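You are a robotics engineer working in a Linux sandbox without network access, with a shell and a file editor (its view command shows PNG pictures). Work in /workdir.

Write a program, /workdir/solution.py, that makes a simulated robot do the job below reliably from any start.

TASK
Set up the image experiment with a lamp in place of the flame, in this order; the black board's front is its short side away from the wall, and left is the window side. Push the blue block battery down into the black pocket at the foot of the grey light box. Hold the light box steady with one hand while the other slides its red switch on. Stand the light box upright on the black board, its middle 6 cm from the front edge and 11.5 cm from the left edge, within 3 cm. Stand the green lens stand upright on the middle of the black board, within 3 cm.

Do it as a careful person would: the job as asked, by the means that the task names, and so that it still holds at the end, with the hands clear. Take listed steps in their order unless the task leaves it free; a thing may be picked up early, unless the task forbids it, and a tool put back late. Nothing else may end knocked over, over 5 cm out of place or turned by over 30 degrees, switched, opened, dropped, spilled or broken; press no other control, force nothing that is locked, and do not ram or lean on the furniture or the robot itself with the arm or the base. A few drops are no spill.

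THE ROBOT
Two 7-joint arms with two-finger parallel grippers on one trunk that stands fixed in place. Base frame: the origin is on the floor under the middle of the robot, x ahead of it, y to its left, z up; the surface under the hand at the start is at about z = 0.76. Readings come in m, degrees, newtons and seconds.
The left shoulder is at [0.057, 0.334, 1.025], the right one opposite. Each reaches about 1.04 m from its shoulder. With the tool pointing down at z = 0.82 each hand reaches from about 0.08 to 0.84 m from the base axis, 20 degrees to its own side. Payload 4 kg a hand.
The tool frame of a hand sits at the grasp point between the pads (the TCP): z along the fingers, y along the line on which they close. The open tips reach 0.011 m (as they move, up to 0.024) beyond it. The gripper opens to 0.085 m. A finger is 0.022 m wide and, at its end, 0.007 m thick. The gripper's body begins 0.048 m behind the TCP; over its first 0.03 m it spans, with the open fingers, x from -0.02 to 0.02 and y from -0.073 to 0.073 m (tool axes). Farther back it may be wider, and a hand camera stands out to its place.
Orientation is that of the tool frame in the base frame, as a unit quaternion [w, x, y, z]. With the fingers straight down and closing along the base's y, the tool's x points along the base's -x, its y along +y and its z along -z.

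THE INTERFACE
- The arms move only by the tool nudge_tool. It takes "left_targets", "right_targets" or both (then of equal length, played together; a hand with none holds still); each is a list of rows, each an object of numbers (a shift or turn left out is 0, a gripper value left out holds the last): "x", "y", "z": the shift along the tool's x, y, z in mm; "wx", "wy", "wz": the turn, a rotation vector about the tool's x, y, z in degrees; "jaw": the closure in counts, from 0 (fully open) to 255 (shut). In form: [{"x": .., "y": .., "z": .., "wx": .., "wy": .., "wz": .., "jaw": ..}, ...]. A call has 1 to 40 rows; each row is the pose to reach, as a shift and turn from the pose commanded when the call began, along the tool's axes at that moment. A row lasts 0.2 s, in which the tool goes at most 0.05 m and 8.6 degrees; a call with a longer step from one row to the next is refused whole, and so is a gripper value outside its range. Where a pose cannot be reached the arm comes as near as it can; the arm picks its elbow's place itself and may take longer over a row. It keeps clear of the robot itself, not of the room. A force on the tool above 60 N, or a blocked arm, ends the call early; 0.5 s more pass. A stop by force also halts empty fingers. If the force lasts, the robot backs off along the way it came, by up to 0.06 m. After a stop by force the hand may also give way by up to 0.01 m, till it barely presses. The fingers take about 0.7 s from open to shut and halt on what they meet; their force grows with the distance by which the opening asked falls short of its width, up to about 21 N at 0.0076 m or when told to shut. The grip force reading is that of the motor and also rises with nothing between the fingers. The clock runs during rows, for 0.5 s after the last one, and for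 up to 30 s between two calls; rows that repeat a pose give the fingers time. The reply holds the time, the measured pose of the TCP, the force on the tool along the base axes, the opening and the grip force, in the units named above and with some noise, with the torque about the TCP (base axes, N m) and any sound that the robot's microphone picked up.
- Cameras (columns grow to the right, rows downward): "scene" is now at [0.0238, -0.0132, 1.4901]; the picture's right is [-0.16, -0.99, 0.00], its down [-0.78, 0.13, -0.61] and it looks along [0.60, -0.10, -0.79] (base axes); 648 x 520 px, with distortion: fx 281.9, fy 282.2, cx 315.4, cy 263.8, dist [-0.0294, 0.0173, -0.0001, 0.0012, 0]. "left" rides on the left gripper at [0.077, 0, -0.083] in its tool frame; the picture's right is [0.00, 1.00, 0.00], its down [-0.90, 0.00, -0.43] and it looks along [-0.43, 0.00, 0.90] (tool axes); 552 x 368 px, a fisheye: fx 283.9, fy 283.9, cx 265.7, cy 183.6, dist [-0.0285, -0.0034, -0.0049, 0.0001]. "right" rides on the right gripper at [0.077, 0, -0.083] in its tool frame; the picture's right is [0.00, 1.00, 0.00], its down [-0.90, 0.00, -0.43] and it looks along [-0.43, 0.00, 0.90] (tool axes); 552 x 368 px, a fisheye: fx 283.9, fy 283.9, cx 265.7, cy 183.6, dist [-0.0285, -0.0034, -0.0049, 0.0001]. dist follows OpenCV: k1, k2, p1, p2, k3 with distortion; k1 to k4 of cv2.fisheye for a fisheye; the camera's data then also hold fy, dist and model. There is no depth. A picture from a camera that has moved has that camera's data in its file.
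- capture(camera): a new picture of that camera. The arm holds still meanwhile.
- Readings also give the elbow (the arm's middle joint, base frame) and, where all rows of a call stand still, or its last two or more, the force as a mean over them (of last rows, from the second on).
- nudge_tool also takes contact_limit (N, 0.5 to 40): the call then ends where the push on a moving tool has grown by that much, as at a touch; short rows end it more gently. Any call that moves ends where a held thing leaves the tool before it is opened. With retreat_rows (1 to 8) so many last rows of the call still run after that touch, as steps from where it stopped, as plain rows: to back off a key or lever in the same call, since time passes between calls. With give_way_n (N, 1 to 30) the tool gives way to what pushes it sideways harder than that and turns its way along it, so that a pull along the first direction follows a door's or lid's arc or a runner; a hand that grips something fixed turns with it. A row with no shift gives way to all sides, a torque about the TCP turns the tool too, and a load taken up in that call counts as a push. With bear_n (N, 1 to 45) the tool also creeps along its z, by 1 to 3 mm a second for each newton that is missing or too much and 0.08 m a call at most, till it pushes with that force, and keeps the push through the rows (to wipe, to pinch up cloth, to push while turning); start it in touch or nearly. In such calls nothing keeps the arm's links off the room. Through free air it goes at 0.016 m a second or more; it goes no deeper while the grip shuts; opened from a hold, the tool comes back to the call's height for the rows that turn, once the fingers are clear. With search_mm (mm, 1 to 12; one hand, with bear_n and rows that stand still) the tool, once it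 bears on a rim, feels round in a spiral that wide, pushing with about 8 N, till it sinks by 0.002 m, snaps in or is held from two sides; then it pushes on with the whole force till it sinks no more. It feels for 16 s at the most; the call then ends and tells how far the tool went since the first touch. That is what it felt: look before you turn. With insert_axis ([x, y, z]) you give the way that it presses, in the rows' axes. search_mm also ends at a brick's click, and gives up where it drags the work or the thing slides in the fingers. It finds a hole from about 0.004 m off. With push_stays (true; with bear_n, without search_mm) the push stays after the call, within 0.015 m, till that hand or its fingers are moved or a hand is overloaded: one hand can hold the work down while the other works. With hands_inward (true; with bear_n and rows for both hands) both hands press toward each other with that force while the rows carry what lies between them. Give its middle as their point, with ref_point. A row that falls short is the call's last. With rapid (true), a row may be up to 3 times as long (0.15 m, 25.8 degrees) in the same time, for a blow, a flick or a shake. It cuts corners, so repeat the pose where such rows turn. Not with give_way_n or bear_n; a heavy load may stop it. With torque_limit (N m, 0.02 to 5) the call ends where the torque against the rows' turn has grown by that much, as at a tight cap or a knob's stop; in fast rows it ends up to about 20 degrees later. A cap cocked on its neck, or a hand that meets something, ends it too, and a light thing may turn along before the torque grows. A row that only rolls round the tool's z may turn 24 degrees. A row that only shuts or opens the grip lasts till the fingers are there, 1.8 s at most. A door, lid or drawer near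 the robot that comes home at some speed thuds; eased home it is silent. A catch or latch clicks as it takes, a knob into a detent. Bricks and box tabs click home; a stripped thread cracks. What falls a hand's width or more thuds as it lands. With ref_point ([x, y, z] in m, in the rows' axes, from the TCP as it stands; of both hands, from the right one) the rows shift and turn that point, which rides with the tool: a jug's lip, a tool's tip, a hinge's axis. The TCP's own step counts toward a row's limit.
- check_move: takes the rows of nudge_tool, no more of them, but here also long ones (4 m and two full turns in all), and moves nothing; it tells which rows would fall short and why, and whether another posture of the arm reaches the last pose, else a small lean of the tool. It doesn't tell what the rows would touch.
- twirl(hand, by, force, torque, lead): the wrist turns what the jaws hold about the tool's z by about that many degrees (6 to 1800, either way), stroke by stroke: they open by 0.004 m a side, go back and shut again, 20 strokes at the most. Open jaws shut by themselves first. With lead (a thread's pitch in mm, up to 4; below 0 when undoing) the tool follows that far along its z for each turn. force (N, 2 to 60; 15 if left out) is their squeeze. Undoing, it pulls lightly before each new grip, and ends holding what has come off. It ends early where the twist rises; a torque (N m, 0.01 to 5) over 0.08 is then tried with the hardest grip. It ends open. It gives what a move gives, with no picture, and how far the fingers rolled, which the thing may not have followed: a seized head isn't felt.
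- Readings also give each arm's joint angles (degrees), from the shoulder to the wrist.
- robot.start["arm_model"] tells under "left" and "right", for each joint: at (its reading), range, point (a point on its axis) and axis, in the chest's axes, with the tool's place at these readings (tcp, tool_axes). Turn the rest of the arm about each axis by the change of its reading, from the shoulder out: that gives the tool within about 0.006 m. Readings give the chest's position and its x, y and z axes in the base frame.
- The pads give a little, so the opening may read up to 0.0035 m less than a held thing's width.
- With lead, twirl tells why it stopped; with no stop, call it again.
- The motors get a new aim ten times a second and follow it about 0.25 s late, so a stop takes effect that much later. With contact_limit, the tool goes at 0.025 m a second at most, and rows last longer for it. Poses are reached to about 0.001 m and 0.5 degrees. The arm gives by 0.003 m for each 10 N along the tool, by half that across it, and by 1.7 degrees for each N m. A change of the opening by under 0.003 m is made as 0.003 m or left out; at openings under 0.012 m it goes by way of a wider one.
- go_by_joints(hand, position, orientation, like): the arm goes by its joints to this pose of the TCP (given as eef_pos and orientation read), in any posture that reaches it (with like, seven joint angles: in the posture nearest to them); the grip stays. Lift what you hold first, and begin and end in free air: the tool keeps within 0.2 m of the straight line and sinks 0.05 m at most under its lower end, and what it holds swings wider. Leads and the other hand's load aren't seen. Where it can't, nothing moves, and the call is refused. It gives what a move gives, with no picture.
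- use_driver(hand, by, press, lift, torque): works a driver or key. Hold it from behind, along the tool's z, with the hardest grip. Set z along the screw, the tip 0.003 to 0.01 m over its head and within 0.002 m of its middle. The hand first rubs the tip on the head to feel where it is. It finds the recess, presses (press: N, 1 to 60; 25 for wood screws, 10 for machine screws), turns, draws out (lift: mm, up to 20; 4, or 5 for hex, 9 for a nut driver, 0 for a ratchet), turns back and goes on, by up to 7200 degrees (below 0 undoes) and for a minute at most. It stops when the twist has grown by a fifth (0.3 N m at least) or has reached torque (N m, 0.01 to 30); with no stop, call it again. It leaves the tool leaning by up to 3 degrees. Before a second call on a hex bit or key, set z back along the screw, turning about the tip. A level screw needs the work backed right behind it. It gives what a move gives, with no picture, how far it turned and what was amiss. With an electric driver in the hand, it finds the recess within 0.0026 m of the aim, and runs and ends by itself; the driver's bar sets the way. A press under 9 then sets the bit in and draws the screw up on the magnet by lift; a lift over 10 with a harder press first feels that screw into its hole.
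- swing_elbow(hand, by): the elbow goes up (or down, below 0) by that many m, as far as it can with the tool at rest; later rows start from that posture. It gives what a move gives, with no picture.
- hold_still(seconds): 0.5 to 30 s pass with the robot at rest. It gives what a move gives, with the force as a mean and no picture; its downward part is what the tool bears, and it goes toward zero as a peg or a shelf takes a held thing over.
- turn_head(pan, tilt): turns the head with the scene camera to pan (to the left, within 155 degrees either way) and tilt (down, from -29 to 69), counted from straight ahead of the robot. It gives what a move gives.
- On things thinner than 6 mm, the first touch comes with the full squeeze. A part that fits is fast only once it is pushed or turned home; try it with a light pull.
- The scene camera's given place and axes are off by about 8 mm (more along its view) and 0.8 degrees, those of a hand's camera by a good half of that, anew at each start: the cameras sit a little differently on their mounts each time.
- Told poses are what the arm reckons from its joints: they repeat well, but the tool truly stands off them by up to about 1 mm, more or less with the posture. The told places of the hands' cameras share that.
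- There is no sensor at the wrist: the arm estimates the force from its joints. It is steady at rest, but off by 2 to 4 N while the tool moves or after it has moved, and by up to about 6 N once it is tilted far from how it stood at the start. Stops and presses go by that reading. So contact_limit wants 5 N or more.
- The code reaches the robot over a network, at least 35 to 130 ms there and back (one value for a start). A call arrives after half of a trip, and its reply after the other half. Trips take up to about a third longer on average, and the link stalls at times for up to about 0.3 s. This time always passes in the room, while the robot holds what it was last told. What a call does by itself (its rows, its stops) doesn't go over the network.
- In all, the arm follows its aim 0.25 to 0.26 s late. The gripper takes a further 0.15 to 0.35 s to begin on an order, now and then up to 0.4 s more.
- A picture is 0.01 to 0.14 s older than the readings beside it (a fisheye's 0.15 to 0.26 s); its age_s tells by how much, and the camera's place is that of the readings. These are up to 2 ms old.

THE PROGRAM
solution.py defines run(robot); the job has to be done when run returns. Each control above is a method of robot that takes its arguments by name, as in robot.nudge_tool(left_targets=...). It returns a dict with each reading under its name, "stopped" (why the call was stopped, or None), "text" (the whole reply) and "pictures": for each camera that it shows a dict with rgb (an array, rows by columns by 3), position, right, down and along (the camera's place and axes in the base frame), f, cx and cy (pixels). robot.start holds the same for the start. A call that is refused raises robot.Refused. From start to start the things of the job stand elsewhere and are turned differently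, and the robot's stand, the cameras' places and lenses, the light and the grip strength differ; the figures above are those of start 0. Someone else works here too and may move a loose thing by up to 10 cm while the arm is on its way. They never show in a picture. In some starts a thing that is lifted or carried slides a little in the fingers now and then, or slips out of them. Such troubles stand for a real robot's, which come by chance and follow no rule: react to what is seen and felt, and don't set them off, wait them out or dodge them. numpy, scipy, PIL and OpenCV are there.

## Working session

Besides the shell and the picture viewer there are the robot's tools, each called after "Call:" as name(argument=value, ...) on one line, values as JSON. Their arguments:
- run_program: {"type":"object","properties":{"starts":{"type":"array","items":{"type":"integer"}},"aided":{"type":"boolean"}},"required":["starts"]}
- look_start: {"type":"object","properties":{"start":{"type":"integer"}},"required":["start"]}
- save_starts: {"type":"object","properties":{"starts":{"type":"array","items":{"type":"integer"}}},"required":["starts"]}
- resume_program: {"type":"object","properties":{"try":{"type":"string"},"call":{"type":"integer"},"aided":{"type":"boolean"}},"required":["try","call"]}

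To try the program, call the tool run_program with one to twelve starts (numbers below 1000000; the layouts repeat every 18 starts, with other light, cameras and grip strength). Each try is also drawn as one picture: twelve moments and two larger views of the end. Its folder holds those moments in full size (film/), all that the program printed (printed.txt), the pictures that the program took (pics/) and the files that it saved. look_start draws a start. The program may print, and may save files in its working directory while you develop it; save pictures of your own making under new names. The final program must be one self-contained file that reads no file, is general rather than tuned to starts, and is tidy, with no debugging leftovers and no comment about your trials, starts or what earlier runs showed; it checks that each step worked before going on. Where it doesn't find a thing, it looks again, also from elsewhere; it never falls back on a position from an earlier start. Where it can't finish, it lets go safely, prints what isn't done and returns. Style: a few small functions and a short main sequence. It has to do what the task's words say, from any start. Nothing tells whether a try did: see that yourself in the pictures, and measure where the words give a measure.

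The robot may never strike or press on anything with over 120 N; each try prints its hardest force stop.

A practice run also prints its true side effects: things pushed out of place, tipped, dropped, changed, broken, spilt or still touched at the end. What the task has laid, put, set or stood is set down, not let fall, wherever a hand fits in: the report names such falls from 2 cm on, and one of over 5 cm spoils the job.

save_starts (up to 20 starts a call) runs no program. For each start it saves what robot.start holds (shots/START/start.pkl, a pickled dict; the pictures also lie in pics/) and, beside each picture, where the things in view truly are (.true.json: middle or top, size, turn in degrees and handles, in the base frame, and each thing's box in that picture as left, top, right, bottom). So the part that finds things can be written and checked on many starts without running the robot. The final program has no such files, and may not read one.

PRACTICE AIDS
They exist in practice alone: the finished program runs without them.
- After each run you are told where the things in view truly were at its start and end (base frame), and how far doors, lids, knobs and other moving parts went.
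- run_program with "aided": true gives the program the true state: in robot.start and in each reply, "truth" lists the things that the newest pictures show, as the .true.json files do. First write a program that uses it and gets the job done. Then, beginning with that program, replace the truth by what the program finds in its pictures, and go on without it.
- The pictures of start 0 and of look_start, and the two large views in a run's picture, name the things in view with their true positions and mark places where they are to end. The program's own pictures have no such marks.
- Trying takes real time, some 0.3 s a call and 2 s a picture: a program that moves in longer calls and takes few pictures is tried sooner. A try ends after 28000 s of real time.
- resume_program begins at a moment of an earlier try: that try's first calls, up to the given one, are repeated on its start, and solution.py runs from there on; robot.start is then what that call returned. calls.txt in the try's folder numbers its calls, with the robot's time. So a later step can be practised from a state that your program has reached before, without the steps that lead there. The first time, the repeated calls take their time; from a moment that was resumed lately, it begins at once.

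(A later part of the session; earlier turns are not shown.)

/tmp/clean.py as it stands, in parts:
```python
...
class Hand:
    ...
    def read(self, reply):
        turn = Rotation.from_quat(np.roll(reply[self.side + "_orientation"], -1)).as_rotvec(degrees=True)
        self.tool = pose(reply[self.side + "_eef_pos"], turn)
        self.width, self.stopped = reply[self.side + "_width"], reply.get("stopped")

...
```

Call:
run_program(starts=[108,109,110,111,112,113], aided=false)

```text
start 108: the program ran to its end; ended at 661 s after 331 calls; force stops 0; side effects: none; picture: runs/021_start108/film.png
truly, at the start (base frame, m): block battery middle [0.405, -0.011, 0.784], turned -63.0 degrees; light box battery well top [0.456, 0.191, 0.764], turned -120.0 degrees; light box middle [0.469, 0.183, 0.818], turned -120.0 degrees; light box switch middle [0.487, 0.182, 0.882], slid to 0.0 (shut 0.0, open 0.016); base board middle [0.742, -0.001, 0.768], turned 92.0 degrees; medium-focus convex lens stand middle [0.492, -0.167, 0.82], turned 137.0 degrees
truly, at the end (base frame, m): block battery middle [0.564, -0.009, 0.804], turned -88.0 degrees; light box battery well top [0.565, -0.011, 0.78], turned -88.0 degrees; light box middle [0.58, -0.01, 0.833], turned -88.0 degrees; light box switch middle [0.597, -0.018, 0.897], slid to 0.016 (shut 0.0, open 0.016); base board middle [0.742, -0.001, 0.768], turned 92.0 degrees; medium-focus convex lens stand middle [0.743, 0.0, 0.835], turned 92.0 degrees; lighter trigger middle [0.488, 0.616, 0.77], slid to -0.0 (shut 0.0, open 0.008); candle middle [0.63, 0.44, 0.804], turned -70.0 degrees; gas lighter middle [0.493, 0.601, 0.77], turned -90.0 degrees
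truly, parts that move: light box switch slides from 0 (shut) to 16 (open) mm: 0 at the start, 0 to 16 on the way, 16 at the end; lighter trigger slides from 0 (shut) to 8 (open) mm: -0 at the start, -0 to -0 on the way, -0 at the end; lens slit turns from 55 (shut) to 0 (open) degrees: 55 at the start, 55 to 55 on the way, 55 at the end

start 109: the program ran to its end; ended at 748 s after 395 calls; force stops 0; side effects: none; picture: runs/021_start109/film.png
truly, at the start (base frame, m): block battery middle [0.466, 0.035, 0.784], turned 146.0 degrees; light box battery well top [0.552, 0.207, 0.764], turned -100.0 degrees; light box middle [0.567, 0.204, 0.818], turned -100.0 degrees; light box switch middle [0.584, 0.209, 0.882], slid to 0.0 (shut 0.0, open 0.016); base board middle [0.813, -0.044, 0.768], turned -92.0 degrees; medium-focus convex lens stand middle [0.55, -0.25, 0.82], turned -90.0 degrees
truly, at the end (base frame, m): block battery middle [0.635, -0.046, 0.804], turned -92.0 degrees; light box battery well top [0.633, -0.044, 0.78], turned -92.0 degrees; light box middle [0.648, -0.045, 0.833], turned -92.0 degrees; light box switch middle [0.664, -0.053, 0.897], slid to 0.016 (shut 0.0, open 0.016); base board middle [0.813, -0.044, 0.768], turned -92.0 degrees; medium-focus convex lens stand middle [0.814, -0.043, 0.835], turned -90.0 degrees; lighter trigger middle [0.538, 0.566, 0.77], slid to -0.0 (shut 0.0, open 0.008); gas lighter middle [0.543, 0.551, 0.77], turned -90.0 degrees; candle middle [0.68, 0.39, 0.804], turned -70.0 degrees
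truly, parts that move: light box switch slides from 0 (shut) to 16 (open) mm: 0 at the start, 0 to 16 on the way, 16 at the end; lighter trigger slides from 0 (shut) to 8 (open) mm: -0 at the start, -0 to -0 on the way, -0 at the end; lens slit turns from 55 (shut) to 0 (open) degrees: 55 at the start, 55 to 55 on the way, 55 at the end
Taking it up again: the battery isn't as it was last seen.

start 110: the program ran to its end; ended at 854 s after 445 calls; force stops 0; side effects: none; picture: runs/021_start110/film.png
truly, at the start (base frame, m): block battery middle [0.485, -0.113, 0.784], turned 119.0 degrees; light box battery well top [0.549, 0.122, 0.764], turned -21.0 degrees; light box middle [0.555, 0.136, 0.818], turned -21.0 degrees; light box switch middle [0.553, 0.154, 0.882], slid to 0.0 (shut 0.0, open 0.016); base board middle [0.813, -0.044, 0.768], turned -92.0 degrees; medium-focus convex lens stand middle [0.554, -0.242, 0.82], turned -158.0 degrees
truly, at the end (base frame, m): block battery middle [0.635, -0.044, 0.804], turned -92.0 degrees; light box battery well top [0.634, -0.044, 0.78], turned -92.0 degrees; light box middle [0.649, -0.045, 0.833], turned -92.0 degrees; light box switch middle [0.665, -0.053, 0.897], slid to 0.016 (shut 0.0, open 0.016); base board middle [0.813, -0.044, 0.768], turned -92.0 degrees; medium-focus convex lens stand middle [0.813, -0.043, 0.835], turned -92.0 degrees; lighter trigger middle [0.538, 0.566, 0.77], slid to -0.0 (shut 0.0, open 0.008); gas lighter middle [0.543, 0.551, 0.77], turned -90.0 degrees; candle middle [0.68, 0.39, 0.804], turned -70.0 degrees
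truly, parts that move: light box switch slides from 0 (shut) to 16 (open) mm: 0 at the start, 0 to 16 on the way, 16 at the end; lighter trigger slides from 0 (shut) to 8 (open) mm: -0 at the start, -0 to -0 on the way, -0 at the end; lens slit turns from 55 (shut) to 0 (open) degrees: 55 at the start, 55 to 55 on the way, 55 at the end
Taking it up again: the battery isn't as it was last seen.
Taking it up again: the light box slipped out.
Taking it up again: the battery has slid in the fingers.

start 111: the program ran to its end; ended at 799 s after 399 calls; force stops 0; side effects: none; picture: runs/021_start111/film.png
truly, at the start (base frame, m): block battery middle [0.438, 0.127, 0.784], turned -28.0 degrees; light box battery well top [0.546, 0.204, 0.764], turned -79.0 degrees; light box middle [0.561, 0.207, 0.818], turned -79.0 degrees; light box switch middle [0.576, 0.218, 0.882], slid to 0.0 (shut 0.0, open 0.016); base board middle [0.789, -0.062, 0.768], turned 93.0 degrees; medium-focus convex lens stand middle [0.55, -0.25, 0.82], turned -90.0 degrees
truly, at the end (base frame, m): block battery middle [0.615, -0.076, 0.804], turned -87.0 degrees; light box battery well top [0.616, -0.075, 0.78], turned -87.0 degrees; light box middle [0.631, -0.074, 0.833], turned -87.0 degrees; light box switch middle [0.647, -0.081, 0.897], slid to 0.016 (shut 0.0, open 0.016); base board middle [0.789, -0.062, 0.768], turned 93.0 degrees; medium-focus convex lens stand middle [0.78, -0.061, 0.835], turned -87.0 degrees; lighter trigger middle [0.538, 0.566, 0.77], slid to -0.0 (shut 0.0, open 0.008); gas lighter middle [0.543, 0.551, 0.77], turned -90.0 degrees; candle middle [0.68, 0.39, 0.804], turned -70.0 degrees
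truly, parts that move: light box switch slides from 0 (shut) to 16 (open) mm: 0 at the start, 0 to 16 on the way, 16 at the end; lighter trigger slides from 0 (shut) to 8 (open) mm: -0 at the start, -0 to -0 on the way, -0 at the end; lens slit turns from 55 (shut) to 0 (open) degrees: 55 at the start, 55 to 55 on the way, 55 at the end
Taking it up again: the battery isn't as it was last seen.

start 112: the program ran to its end; ended at 744 s after 362 calls; force stops 0; side effects: none; picture: runs/021_start112/film.png
truly, at the start (base frame, m): block battery middle [0.285, -0.01, 0.784], turned 37.0 degrees; light box battery well top [0.522, 0.097, 0.764], turned -115.0 degrees; light box middle [0.535, 0.091, 0.818], turned -115.0 degrees; light box switch middle [0.553, 0.091, 0.882], slid to 0.0 (shut 0.0, open 0.016); base board middle [0.813, -0.044, 0.768], turned -92.0 degrees; medium-focus convex lens stand middle [0.541, -0.27, 0.82], turned -25.0 degrees; concave lens stand middle [0.72, -0.25, 0.82], turned -90.0 degrees
truly, at the end (base frame, m): block battery middle [0.636, -0.042, 0.804], turned -91.0 degrees; light box battery well top [0.636, -0.043, 0.78], turned -92.0 degrees; light box middle [0.651, -0.044, 0.833], turned -92.0 degrees; light box switch middle [0.667, -0.052, 0.897], slid to 0.016 (shut 0.0, open 0.016); base board middle [0.813, -0.044, 0.768], turned -92.0 degrees; medium-focus convex lens stand middle [0.815, -0.043, 0.835], turned -91.0 degrees; lighter trigger middle [0.538, 0.566, 0.77], slid to -0.0 (shut 0.0, open 0.008); gas lighter middle [0.543, 0.551, 0.77], turned -90.0 degrees; candle middle [0.68, 0.39, 0.804], turned -70.0 degrees
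truly, parts that move: light box switch slides from 0 (shut) to 16 (open) mm: 0 at the start, 0 to 16 on the way, 16 at the end; lighter trigger slides from 0 (shut) to 8 (open) mm: -0 at the start, -0 to -0 on the way, -0 at the end; lens slit turns from 55 (shut) to 0 (open) degrees: 55 at the start, 55 to 55 on the way, 55 at the end

start 113: the program ran to its end; ended at 728 s after 356 calls; force stops 0; side effects: none; picture: runs/021_start113/film.png
truly, at the start (base frame, m): block battery middle [0.503, 0.07, 0.784], turned 180.0 degrees; light box battery well top [0.546, 0.262, 0.764], turned -152.0 degrees; light box middle [0.553, 0.249, 0.818], turned -152.0 degrees; light box switch middle [0.568, 0.238, 0.882], slid to 0.0 (shut 0.0, open 0.016); base board middle [0.813, 0.006, 0.768], turned -92.0 degrees; medium-focus convex lens stand middle [0.561, -0.171, 0.82], turned 123.0 degrees; concave lens stand middle [0.72, -0.2, 0.82], turned -90.0 degrees
truly, at the end (base frame, m): block battery middle [0.633, 0.006, 0.804], turned -91.0 degrees; light box battery well top [0.634, 0.006, 0.78], turned -91.0 degrees; light box middle [0.649, 0.005, 0.833], turned -91.0 degrees; light box switch middle [0.666, -0.003, 0.897], slid to 0.016 (shut 0.0, open 0.016); base board middle [0.813, 0.006, 0.768], turned -92.0 degrees; medium-focus convex lens stand middle [0.813, 0.007, 0.835], turned 88.0 degrees; gas lighter middle [0.543, 0.601, 0.77], turned -90.0 degrees; candle middle [0.68, 0.44, 0.804], turned -70.0 degrees
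truly, parts that move: light box switch slides from 0 (shut) to 16 (open) mm: 0 at the start, 0 to 16 on the way, 16 at the end; lighter trigger slides from 0 (shut) to 8 (open) mm: -0 at the start, -0 to -0 on the way, -0 at the end; lens slit turns from 55 (shut) to 0 (open) degrees: 55 at the start, 55 to 55 on the way, 55 at the end
```

View /workdir/runs/021_start110/film.png

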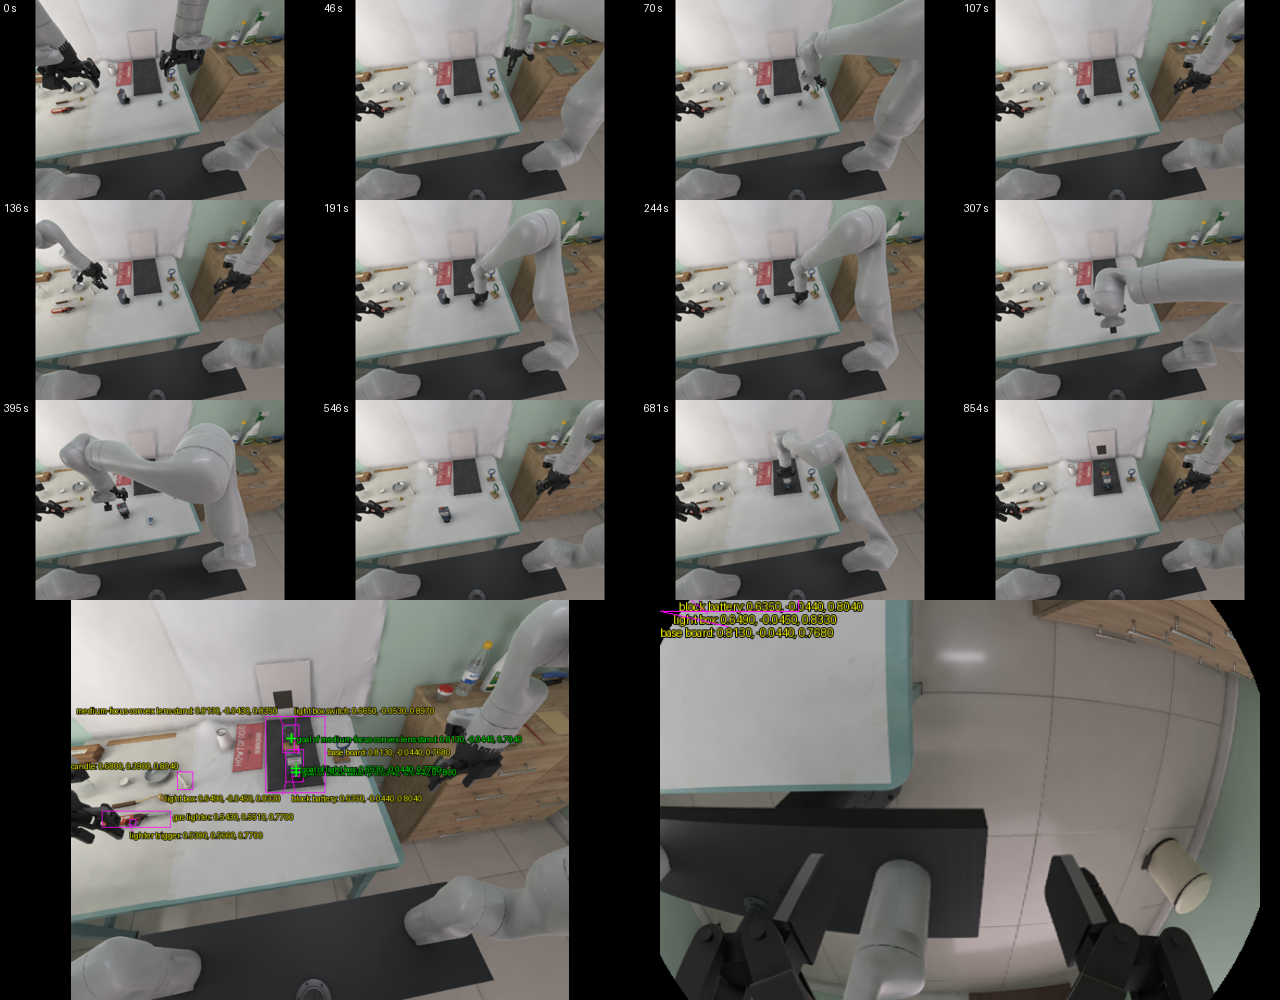

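Call:
run_program(starts=[114,115,116,117,118,119,120,121,122,123,124,125], aided=false)

```text
start 114: the program ran to its end; ended at 803 s after 395 calls; force stops 0; side effects: none; picture: runs/022_start114/film.png
truly, at the start (base frame, m): block battery middle [0.497, -0.068, 0.784], turned 23.0 degrees; light box middle [0.554, 0.135, 0.818], turned 114.0 degrees; light box switch middle [0.542, 0.121, 0.882], slid to 0.0 (shut 0.0, open 0.016); base board middle [0.813, -0.094, 0.768], turned -92.0 degrees; medium-focus convex lens stand middle [0.561, -0.274, 0.82], turned 170.0 degrees; candle middle [0.68, 0.34, 0.804], turned -70.0 degrees
truly, at the end (base frame, m): block battery middle [0.634, -0.093, 0.804], turned -92.0 degrees; light box battery well top [0.635, -0.093, 0.78], turned -92.0 degrees; light box middle [0.65, -0.094, 0.833], turned -92.0 degrees; light box switch middle [0.666, -0.102, 0.897], slid to 0.016 (shut 0.0, open 0.016); base board middle [0.813, -0.094, 0.768], turned -92.0 degrees; medium-focus convex lens stand middle [0.815, -0.095, 0.835], turned 88.0 degrees; lighter trigger middle [0.538, 0.516, 0.77], slid to -0.0 (shut 0.0, open 0.008); gas lighter middle [0.543, 0.501, 0.77], turned -90.0 degrees; candle snuffer middle [0.629, 0.514, 0.774], turned -86.0 degrees; candle middle [0.68, 0.34, 0.804], turned -70.0 degrees
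truly, parts that move: light box switch slides from 0 (shut) to 16 (open) mm: 0 at the start, 0 to 16 on the way, 16 at the end; lighter trigger slides from 0 (shut) to 8 (open) mm: -0 at the start, -0 to -0 on the way, -0 at the end; lens slit turns from 55 (shut) to 0 (open) degrees: 55 at the start, 55 to 55 on the way, 55 at the end
Taking it up again: the battery isn't as it was last seen.

start 115: the program ran to its end; ended at 724 s after 356 calls; force stops 0; side effects: none; picture: runs/022_start115/film.png
truly, at the start (base frame, m): block battery middle [0.251, -0.012, 0.784], turned 71.0 degrees; light box middle [0.491, 0.134, 0.818], turned 138.0 degrees; light box switch middle [0.486, 0.117, 0.882], slid to 0.0 (shut 0.0, open 0.016); base board middle [0.763, -0.094, 0.768], turned -92.0 degrees; medium-focus convex lens stand middle [0.52, -0.32, 0.82], turned 126.0 degrees
truly, at the end (base frame, m): block battery middle [0.584, -0.094, 0.804], turned -91.0 degrees; light box battery well top [0.584, -0.094, 0.78], turned -91.0 degrees; light box middle [0.599, -0.095, 0.833], turned -91.0 degrees; light box switch middle [0.615, -0.103, 0.897], slid to 0.016 (shut 0.0, open 0.016); base board middle [0.763, -0.094, 0.768], turned -92.0 degrees; medium-focus convex lens stand middle [0.764, -0.095, 0.835], turned 88.0 degrees; lighter trigger middle [0.488, 0.516, 0.77], slid to -0.0 (shut 0.0, open 0.008); gas lighter middle [0.493, 0.501, 0.77], turned -90.0 degrees; candle snuffer middle [0.579, 0.514, 0.774], turned -86.0 degrees; candle middle [0.63, 0.34, 0.804], turned -70.0 degrees; concave lens stand middle [0.67, -0.3, 0.82], turned -90.0 degrees
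truly, parts that move: light box switch slides from 0 (shut) to 16 (open) mm: 0 at the start, 0 to 16 on the way, 16 at the end; lighter trigger slides from 0 (shut) to 8 (open) mm: -0 at the start, -0 to -0 on the way, -0 at the end; lens slit turns from 55 (shut) to 0 (open) degrees: 55 at the start, 55 to 55 on the way, 55 at the end
Taking it up again: the battery isn't as it was last seen.

start 116: the program ran to its end; ended at 1415 s after 754 calls; force stops 0; side effects: none; picture: runs/022_start116/film.png
truly, at the start (base frame, m): block battery middle [0.461, -0.014, 0.784], turned 148.0 degrees; light box battery well top [0.563, 0.162, 0.764], turned 24.0 degrees; light box middle [0.557, 0.176, 0.818], turned 24.0 degrees; light box switch middle [0.543, 0.188, 0.882], slid to 0.0 (shut 0.0, open 0.016); base board middle [0.813, -0.044, 0.768], turned -92.0 degrees; medium-focus convex lens stand middle [0.576, -0.24, 0.82], turned 95.0 degrees
truly, at the end (base frame, m): block battery middle [0.633, -0.043, 0.804], turned -91.0 degrees; light box battery well top [0.634, -0.044, 0.78], turned -91.0 degrees; light box middle [0.649, -0.044, 0.833], turned -91.0 degrees; light box switch middle [0.665, -0.052, 0.897], slid to 0.016 (shut 0.0, open 0.016); base board middle [0.813, -0.044, 0.768], turned -92.0 degrees; medium-focus convex lens stand middle [0.814, -0.043, 0.835], turned 89.0 degrees; lighter trigger middle [0.538, 0.566, 0.77], slid to -0.0 (shut 0.0, open 0.008); gas lighter middle [0.543, 0.551, 0.77], turned -90.0 degrees; candle middle [0.68, 0.39, 0.804], turned -70.0 degrees
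truly, parts that move: light box switch slides from 0 (shut) to 16 (open) mm: 0 at the start, 0 to 16 on the way, 16 at the end; lighter trigger slides from 0 (shut) to 8 (open) mm: -0 at the start, -0 to -0 on the way, -0 at the end; lens slit turns from 55 (shut) to 0 (open) degrees: 55 at the start, 55 to 55 on the way, 55 at the end
Taking it up again: the battery isn't as it was last seen.
Taking it up again: the battery slipped out.
Taking it up again: the right hand didn't arrive (stopped in row 10 (right hand): the held thing left the tool; the commanded pose is now the measured one).
Taking it up again: the battery slipped out.
Taking it up again: the battery slipped out.
Taking it up again: the battery slipped out.
Taking it up again: the battery isn't as it was last seen.
Taking it up again: the battery isn't as it was last seen.
Taking it up again: the right hand didn't arrive (stopped in row 9 (right hand): the held thing left the tool; the commanded pose is now the measured one).
Taking it up again: the battery slipped out.

start 117: the program ran to its end; ended at 920 s after 473 calls; force stops 0; side effects: none; picture: runs/022_start117/film.png
truly, at the start (base frame, m): block battery middle [0.524, 0.097, 0.784], turned 34.0 degrees; light box battery well top [0.614, 0.138, 0.764], turned -156.0 degrees; light box middle [0.62, 0.124, 0.818], turned -156.0 degrees; light box switch middle [0.634, 0.112, 0.882], slid to 0.0 (shut 0.0, open 0.016); base board middle [0.863, -0.044, 0.768], turned -92.0 degrees; medium-focus convex lens stand middle [0.603, -0.233, 0.82], turned 68.0 degrees
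truly, at the end (base frame, m): block battery middle [0.686, -0.042, 0.804], turned -92.0 degrees; light box battery well top [0.685, -0.043, 0.78], turned -92.0 degrees; light box middle [0.7, -0.044, 0.833], turned -92.0 degrees; light box switch middle [0.716, -0.052, 0.897], slid to 0.016 (shut 0.0, open 0.016); base board middle [0.863, -0.044, 0.768], turned -92.0 degrees; medium-focus convex lens stand middle [0.864, -0.043, 0.835], turned 88.0 degrees; lighter trigger middle [0.588, 0.566, 0.77], slid to -0.0 (shut 0.0, open 0.008); gas lighter middle [0.593, 0.551, 0.77], turned -90.0 degrees
truly, parts that move: light box switch slides from 0 (shut) to 16 (open) mm: 0 at the start, 0 to 16 on the way, 16 at the end; lighter trigger slides from 0 (shut) to 8 (open) mm: -0 at the start, -0 to -0 on the way, -0 at the end; lens slit turns from 55 (shut) to 0 (open) degrees: 55 at the start, 55 to 55 on the way, 55 at the end

start 118: the program ran to its end; ended at 679 s after 373 calls; force stops 0; side effects: none; picture: runs/022_start118/film.png
truly, at the start (base frame, m): block battery middle [0.407, 0.109, 0.784], turned -42.0 degrees; light box battery well top [0.544, 0.149, 0.764], turned -83.0 degrees; light box middle [0.559, 0.151, 0.818], turned -83.0 degrees; light box switch middle [0.574, 0.161, 0.882], slid to 0.0 (shut 0.0, open 0.016); base board middle [0.813, -0.094, 0.768], turned -92.0 degrees; medium-focus convex lens stand middle [0.564, -0.29, 0.82], turned -179.0 degrees
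truly, at the end (base frame, m): block battery middle [0.634, -0.092, 0.804], turned -92.0 degrees; light box battery well top [0.635, -0.094, 0.78], turned -92.0 degrees; light box middle [0.65, -0.094, 0.833], turned -92.0 degrees; light box switch middle [0.666, -0.103, 0.897], slid to 0.016 (shut 0.0, open 0.016); base board middle [0.813, -0.094, 0.768], turned -92.0 degrees; medium-focus convex lens stand middle [0.812, -0.094, 0.835], turned -91.0 degrees; lighter trigger middle [0.538, 0.516, 0.77], slid to -0.0 (shut 0.0, open 0.008); gas lighter middle [0.543, 0.501, 0.77], turned -90.0 degrees; candle snuffer middle [0.629, 0.514, 0.774], turned -86.0 degrees; candle middle [0.68, 0.34, 0.804], turned -70.0 degrees
truly, parts that move: light box switch slides from 0 (shut) to 16 (open) mm: 0 at the start, 0 to 16 on the way, 16 at the end; lighter trigger slides from 0 (shut) to 8 (open) mm: -0 at the start, -0 to -0 on the way, -0 at the end; lens slit turns from 55 (shut) to 0 (open) degrees: 55 at the start, 55 to 55 on the way, 55 at the end
Taking it up again: the battery isn't as it was last seen.

start 119: the program ran to its end; ended at 918 s after 466 calls; force stops 0; side effects: none; picture: runs/022_start119/film.png
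truly, at the start (base frame, m): block battery middle [0.527, 0.086, 0.784], turned 24.0 degrees; light box battery well top [0.578, 0.14, 0.764], turned -87.0 degrees; light box middle [0.593, 0.14, 0.818], turned -87.0 degrees; light box switch middle [0.609, 0.149, 0.882], slid to 0.0 (shut 0.0, open 0.016); base board middle [0.799, -0.029, 0.768], turned 87.0 degrees; medium-focus convex lens stand middle [0.604, -0.229, 0.82], turned -65.0 degrees
truly, at the end (base frame, m): block battery middle [0.622, -0.024, 0.804], turned -93.0 degrees; light box battery well top [0.621, -0.024, 0.78], turned -93.0 degrees; light box middle [0.636, -0.024, 0.833], turned -93.0 degrees; light box switch middle [0.652, -0.033, 0.897], slid to 0.016 (shut 0.0, open 0.016); base board middle [0.799, -0.029, 0.768], turned 87.0 degrees; medium-focus convex lens stand middle [0.8, -0.029, 0.835], turned -93.0 degrees; lighter trigger middle [0.588, 0.566, 0.77], slid to -0.0 (shut 0.0, open 0.008); gas lighter middle [0.593, 0.552, 0.77], turned -90.0 degrees
truly, parts that move: light box switch slides from 0 (shut) to 16 (open) mm: 0 at the start, 0 to 16 on the way, 16 at the end; lighter trigger slides from 0 (shut) to 8 (open) mm: -0 at the start, -0 to -0 on the way, -0 at the end; lens slit turns from 55 (shut) to 0 (open) degrees: 55 at the start, 55 to 55 on the way, 55 at the end

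start 120: the program ran to its end; ended at 835 s after 402 calls; force stops 0; side effects: none; picture: runs/022_start120/film.png
truly, at the start (base frame, m): block battery middle [0.484, 0.083, 0.784], turned 74.0 degrees; light box battery well top [0.61, 0.089, 0.764], turned 34.0 degrees; light box middle [0.601, 0.101, 0.818], turned 34.0 degrees; light box switch middle [0.585, 0.11, 0.882], slid to 0.0 (shut 0.0, open 0.016); base board middle [0.863, -0.094, 0.768], turned -92.0 degrees; medium-focus convex lens stand middle [0.6, -0.3, 0.82], turned -90.0 degrees
truly, at the end (base frame, m): block battery middle [0.685, -0.093, 0.804], turned -92.0 degrees; light box battery well top [0.685, -0.094, 0.78], turned -92.0 degrees; light box middle [0.7, -0.095, 0.833], turned -92.0 degrees; light box switch middle [0.716, -0.103, 0.897], slid to 0.016 (shut 0.0, open 0.016); base board middle [0.863, -0.094, 0.768], turned -92.0 degrees; medium-focus convex lens stand middle [0.864, -0.094, 0.835], turned -91.0 degrees; lighter trigger middle [0.588, 0.516, 0.77], slid to -0.0 (shut 0.0, open 0.008); gas lighter middle [0.593, 0.502, 0.77], turned -90.0 degrees
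truly, parts that move: light box switch slides from 0 (shut) to 16 (open) mm: 0 at the start, 0 to 16 on the way, 16 at the end; lighter trigger slides from 0 (shut) to 8 (open) mm: -0 at the start, -0 to -0 on the way, -0 at the end; lens slit turns from 55 (shut) to 0 (open) degrees: 55 at the start, 55 to 55 on the way, 55 at the end
Taking it up again: the battery isn't as it was last seen.

start 121: the program ran to its end; ended at 834 s after 396 calls; force stops 0; side effects: none; picture: runs/022_start121/film.png
truly, at the start (base frame, m): block battery middle [0.481, 0.009, 0.784], turned -116.0 degrees; light box battery well top [0.616, 0.231, 0.764], turned -139.0 degrees; light box middle [0.626, 0.22, 0.818], turned -139.0 degrees; light box switch middle [0.642, 0.213, 0.882], slid to 0.0 (shut 0.0, open 0.016); base board middle [0.863, -0.044, 0.768], turned -92.0 degrees; medium-focus convex lens stand middle [0.671, -0.227, 0.82], turned 83.0 degrees
truly, at the end (base frame, m): block battery middle [0.684, -0.042, 0.804], turned -92.0 degrees; light box battery well top [0.685, -0.043, 0.78], turned -92.0 degrees; light box middle [0.7, -0.043, 0.833], turned -92.0 degrees; light box switch middle [0.716, -0.052, 0.897], slid to 0.016 (shut 0.0, open 0.016); base board middle [0.863, -0.044, 0.768], turned -92.0 degrees; medium-focus convex lens stand middle [0.864, -0.042, 0.835], turned 89.0 degrees; gas lighter middle [0.593, 0.551, 0.77], turned -90.0 degrees
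truly, parts that move: light box switch slides from 0 (shut) to 16 (open) mm: 0 at the start, 0 to 16 on the way, 16 at the end; lighter trigger slides from 0 (shut) to 8 (open) mm: -0 at the start, -0 to -0 on the way, -0 at the end; lens slit turns from 55 (shut) to 0 (open) degrees: 55 at the start, 55 to 55 on the way, 55 at the end

start 122: the program ran to its end; ended at 709 s after 360 calls; force stops 0; side effects: none; picture: runs/022_start122/film.png
truly, at the start (base frame, m): block battery middle [0.347, 0.006, 0.784], turned -47.0 degrees; light box battery well top [0.567, 0.123, 0.764], turned -163.0 degrees; light box middle [0.572, 0.109, 0.818], turned -163.0 degrees; light box switch middle [0.584, 0.095, 0.882], slid to 0.0 (shut 0.0, open 0.016); base board middle [0.772, -0.103, 0.768], turned -89.0 degrees; medium-focus convex lens stand middle [0.545, -0.276, 0.82], turned -133.0 degrees
truly, at the end (base frame, m): block battery middle [0.593, -0.111, 0.804], turned -88.0 degrees; light box battery well top [0.592, -0.111, 0.78], turned -89.0 degrees; light box middle [0.607, -0.111, 0.833], turned -89.0 degrees; light box switch middle [0.624, -0.119, 0.897], slid to 0.016 (shut 0.0, open 0.016); base board middle [0.772, -0.103, 0.768], turned -89.0 degrees; medium-focus convex lens stand middle [0.773, -0.102, 0.835], turned -88.0 degrees; lighter trigger middle [0.538, 0.516, 0.77], slid to -0.0 (shut 0.0, open 0.008); gas lighter middle [0.543, 0.501, 0.77], turned -90.0 degrees; candle snuffer middle [0.629, 0.514, 0.774], turned -86.0 degrees; candle middle [0.68, 0.34, 0.804], turned -70.0 degrees
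truly, parts that move: light box switch slides from 0 (shut) to 16 (open) mm: 0 at the start, 0 to 16 on the way, 16 at the end; lighter trigger slides from 0 (shut) to 8 (open) mm: -0 at the start, -0 to -0 on the way, -0 at the end; lens slit turns from 55 (shut) to 0 (open) degrees: 55 at the start, 55 to 55 on the way, 55 at the end

start 123: the program ran to its end; ended at 723 s after 371 calls; force stops 0; side effects: none; picture: runs/022_start123/film.png
truly, at the start (base frame, m): block battery middle [0.371, 0.078, 0.784], turned -34.0 degrees; light box battery well top [0.551, 0.232, 0.764], turned -166.0 degrees; light box middle [0.555, 0.218, 0.818], turned -166.0 degrees; light box switch middle [0.566, 0.204, 0.882], slid to 0.0 (shut 0.0, open 0.016); base board middle [0.805, -0.022, 0.768], turned 97.0 degrees; medium-focus convex lens stand middle [0.6, -0.2, 0.82], turned -90.0 degrees
truly, at the end (base frame, m): block battery middle [0.63, -0.05, 0.804], turned -83.0 degrees; light box battery well top [0.63, -0.05, 0.78], turned -83.0 degrees; light box middle [0.645, -0.048, 0.833], turned -83.0 degrees; light box switch middle [0.662, -0.054, 0.897], slid to 0.016 (shut 0.0, open 0.016); base board middle [0.805, -0.022, 0.768], turned 97.0 degrees; medium-focus convex lens stand middle [0.807, -0.021, 0.835], turned -83.0 degrees
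truly, parts that move: light box switch slides from 0 (shut) to 16 (open) mm: 0 at the start, 0 to 16 on the way, 16 at the end; lighter trigger slides from 0 (shut) to 8 (open) mm: -0 at the start, -0 to -0 on the way, -0 at the end; lens slit turns from 55 (shut) to 0 (open) degrees: 55 at the start, 55 to 55 on the way, 55 at the end
Taking it up again: the battery isn't as it was last seen.

start 124: the program ran to its end; ended at 835 s after 374 calls; force stops 0; side effects: none; picture: runs/022_start124/film.png
truly, at the start (base frame, m): block battery middle [0.267, 0.044, 0.784], turned 93.0 degrees; light box battery well top [0.493, 0.07, 0.764], turned 59.0 degrees; light box middle [0.48, 0.078, 0.818], turned 59.0 degrees; light box switch middle [0.462, 0.079, 0.882], slid to 0.0 (shut 0.0, open 0.016); base board middle [0.763, -0.044, 0.768], turned -92.0 degrees; medium-focus convex lens stand middle [0.491, -0.259, 0.82], turned 164.0 degrees
truly, at the end (base frame, m): block battery middle [0.584, -0.044, 0.804], turned -93.0 degrees; light box battery well top [0.585, -0.044, 0.78], turned -92.0 degrees; light box middle [0.6, -0.045, 0.833], turned -92.0 degrees; light box switch middle [0.616, -0.053, 0.897], slid to 0.016 (shut 0.0, open 0.016); base board middle [0.763, -0.044, 0.768], turned -92.0 degrees; medium-focus convex lens stand middle [0.765, -0.047, 0.835], turned 89.0 degrees; lighter trigger middle [0.488, 0.566, 0.77], slid to -0.0 (shut 0.0, open 0.008); gas lighter middle [0.493, 0.551, 0.77], turned -90.0 degrees; candle middle [0.63, 0.39, 0.804], turned -70.0 degrees; candle snuffer middle [0.579, 0.564, 0.774], turned -86.0 degrees
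truly, parts that move: light box switch slides from 0 (shut) to 16 (open) mm: 0 at the start, 0 to 16 on the way, 16 at the end; lighter trigger slides from 0 (shut) to 8 (open) mm: -0 at the start, -0 to -0 on the way, -0 at the end; lens slit turns from 55 (shut) to 0 (open) degrees: 55 at the start, 55 to 55 on the way, 55 at the end
Taking it up again: the right hand didn't arrive (stopped in row 4 (right hand): the held thing left the tool; the commanded pose is now the measured one).

start 125: the program ran to its end; ended at 750 s after 351 calls; force stops 0; side effects: none; picture: runs/022_start125/film.png
truly, at the start (base frame, m): block battery middle [0.28, 0.102, 0.784], turned -1.0 degrees; light box battery well top [0.47, 0.171, 0.764], turned -71.0 degrees; light box middle [0.485, 0.176, 0.818], turned -71.0 degrees; light box switch middle [0.497, 0.189, 0.882], slid to 0.0 (shut 0.0, open 0.016); base board middle [0.763, -0.044, 0.768], turned -92.0 degrees; medium-focus convex lens stand middle [0.533, -0.25, 0.82], turned 0.0 degrees
truly, at the end (base frame, m): block battery middle [0.582, -0.043, 0.804], turned -91.0 degrees; light box battery well top [0.582, -0.044, 0.78], turned -91.0 degrees; light box middle [0.597, -0.044, 0.833], turned -91.0 degrees; light box switch middle [0.613, -0.053, 0.897], slid to 0.016 (shut 0.0, open 0.016); base board middle [0.763, -0.044, 0.768], turned -92.0 degrees; medium-focus convex lens stand middle [0.764, -0.043, 0.835], turned 89.0 degrees; lighter trigger middle [0.488, 0.566, 0.77], slid to -0.0 (shut 0.0, open 0.008); gas lighter middle [0.493, 0.551, 0.77], turned -90.0 degrees; candle middle [0.63, 0.39, 0.804], turned -70.0 degrees; candle snuffer middle [0.579,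 0.564, 0.774], turned -86.0 degrees
truly, parts that move: light box switch slides from 0 (shut) to 16 (open) mm: 0 at the start, 0 to 16 on the way, 16 at the end; lighter trigger slides from 0 (shut) to 8 (open) mm: -0 at the start, -0 to -0 on the way, -0 at the end; lens slit turns from 55 (shut) to 0 (open) degrees: 55 at the start, 55 to 55 on the way, 55 at the end
```

```bash
cd /workdir/runs/022_start116; ls | head; ls pics | wc -l; head -c 1500 calls.txt; echo; grep -n -i "left the tool\|stopped" calls.txt | cut -c1-260 | head -40; cat printed.txt
```

```text
calls.txt
film
film.png
pics
printed.txt
solution.py
370
1 7.6 s go_by_joints
2 10.1 s go_by_joints
3 11.2 s hold_still
4 11.3 s capture
5 28.2 s go_by_joints
6 29.3 s hold_still
7 29.4 s capture
8 35.3 s go_by_joints
9 36.4 s hold_still
10 36.4 s capture
11 48.5 s go_by_joints
12 49.5 s hold_still
13 49.6 s capture
14 57.1 s go_by_joints
15 58.2 s hold_still
16 58.2 s capture
17 60.4 s go_by_joints
18 61.5 s hold_still
19 61.5 s capture
20 68.8 s go_by_joints
21 69.5 s nudge_tool
22 70.6 s hold_still
23 70.7 s capture
24 73.5 s go_by_joints
25 74.5 s nudge_tool
26 75.5 s hold_still
27 75.6 s capture
28 79.3 s go_by_joints
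29 80.3 s hold_still
30 80.4 s capture
31 86.9 s go_by_joints
32 87.8 s nudge_tool
33 88.9 s hold_still
34 89.0 s capture
35 94.1 s go_by_joints
36 95.1 s nudge_tool
37 96.1 s hold_still
38 96.2 s capture
39 99.2 s go_by_joints
40 100.3 s hold_still
41 100.4 s capture
42 107.1 s go_by_joints
43 112.7 s go_by_joints
44 113.4 s nudge_tool
45 114.5 s hold_still
46 114.6 s capture
47 117.9 s go_by_joints
48 118.6 s nudge_tool
49 119.7 s hold_still
50 119.8 s capture
51 123.2 s go_by_joints
52 124.3 s hold_still
53 124.3 s capture
54 131.6 s go_by_joints
55 132.6 s nudge_tool
56 133.6 s hold_still
57 133.7 s capture
58 136.6 s go_by_joints
59 137.4 s nudge_tool
60 138.5 s hold_still
61 138.5 s capture
62 145.0 s go_by_joints
63 150.9 s go_by_joints
64 151.9 s hold_still
65 152.0 s capture
66 166.2 s go_by_joints
67 167.2 s nudge_tool
68 168.2 s hold_still
69 168.3 s capture
70 175.9 s go_by_joints
71 177.0 s hold_stil
Taking it up again: the battery isn't as it was last seen.
Taking it up again: the battery slipped out.
Taking it up again: the right hand didn't arrive (stopped in row 10 (right hand): the held thing left the tool; the commanded pose is now the measured one).
Taking it up again: the battery slipped out.
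Taking it up again: the battery slipped out.
Taking it up again: the battery slipped out.
Taking it up again: the battery isn't as it was last seen.
Taking it up again: the battery isn't as it was last seen.
Taking it up again: the right hand didn't arrive (stopped in row 9 (right hand): the held thing left the tool; the commanded pose is now the measured one).
Taking it up again: the battery slipped out.
```

View /workdir/runs/022_start116/film.png

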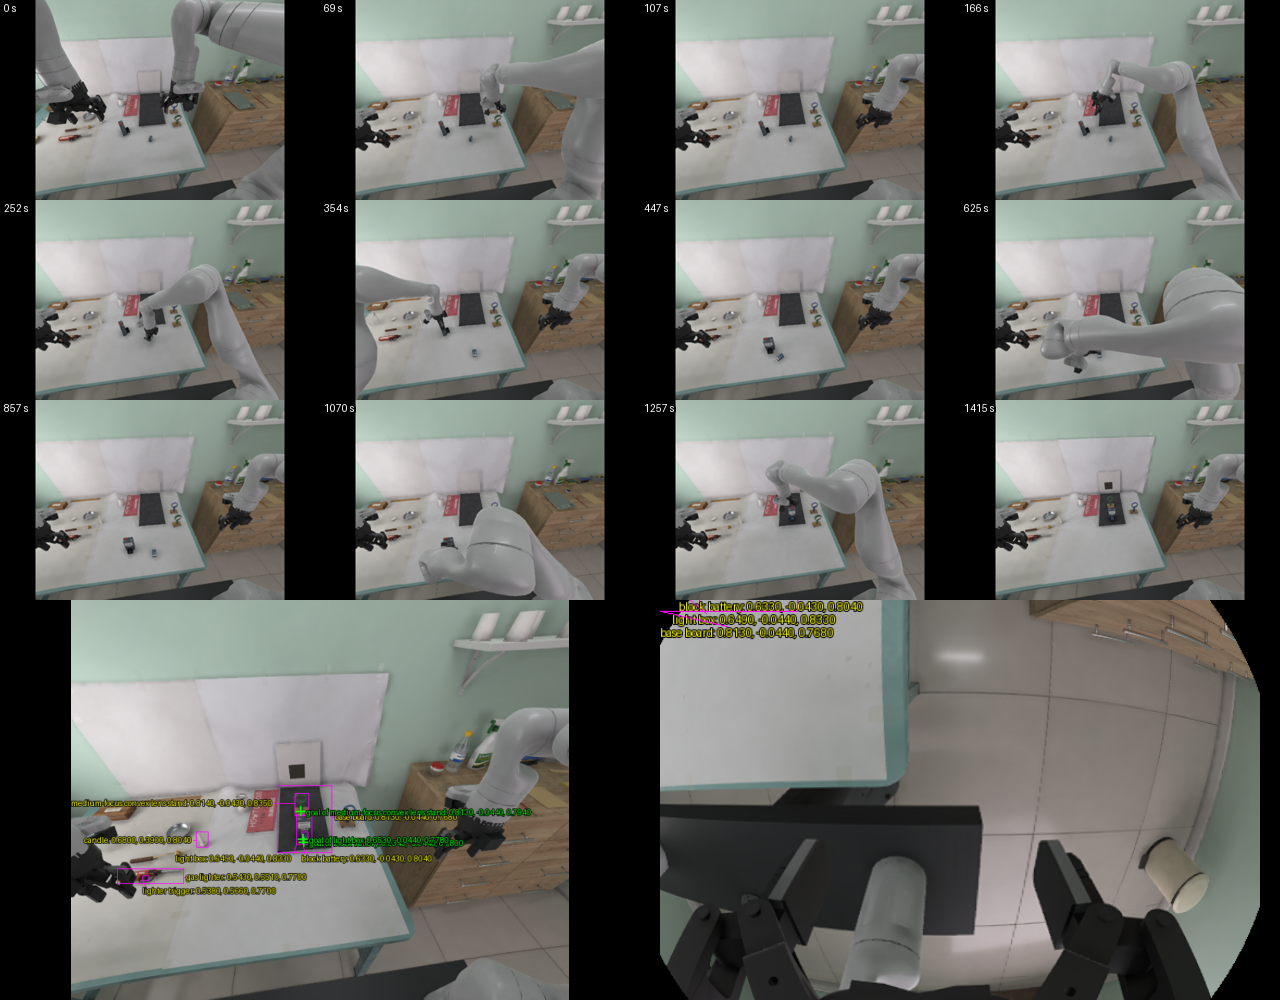

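```bash
cd /workdir/runs/022_start116; ls pics | head -8; ls pics | grep png | wc -l; python - <<'E'
import glob,json,cv2,numpy as np,os
fs=sorted(glob.glob('pics/*.png'))
calls=[l.split() for l in open('calls.txt')]
caps=[(int(c[0]),float(c[1])) for c in calls if c[3]=='capture']
print(len(fs),len(caps)); print(open(fs[5].replace('.png','.json')).read()[:500])
off=len(fs)-len(caps)
sel=[(f,c) for f,c in zip(fs[off:],caps) if 150<c[1]<1100]
print(len(sel))
for n in range(0,len(sel),48):
    tiles=[]
    for f,c in sel[n:n+48]:
        im=cv2.resize(cv2.imread(f),(240,160),interpolation=cv2.INTER_AREA)
        cv2.putText(im,f"{os.path.basename(f)[:5]} c{c[0]} {c[1]:.0f}s",(2,12),0,0.42,(0,0,255),1)
        tiles.append(im)
    while len(tiles)%8: tiles.append(np.zeros_like(tiles[0]))
    cv2.imwrite(f'/tmp/s116_{n//48}.png',np.vstack([np.hstack(tiles[i:i+8]) for i in range(0,len(tiles),8)]))
E
```

```text
000_left.json
000_left.png
000_right.json
000_right.png
000_scene.json
000_scene.png
005_right.json
005_right.png
185
185 182
{"position": [0.5117, 0.133, 1.1337], "right": [0.985, 0.1726, -0.0013], "down": [0.1719, -0.9819, -0.0794], "along": [-0.015, 0.0779, -0.9968], "f": 283.9, "cx": 265.7, "cy": 183.6, "fy": 283.9, "dist": [-0.0285, -0.0034, -0.0049, 0.0001], "model": "fisheye", "age_s": 0.196}
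127
```

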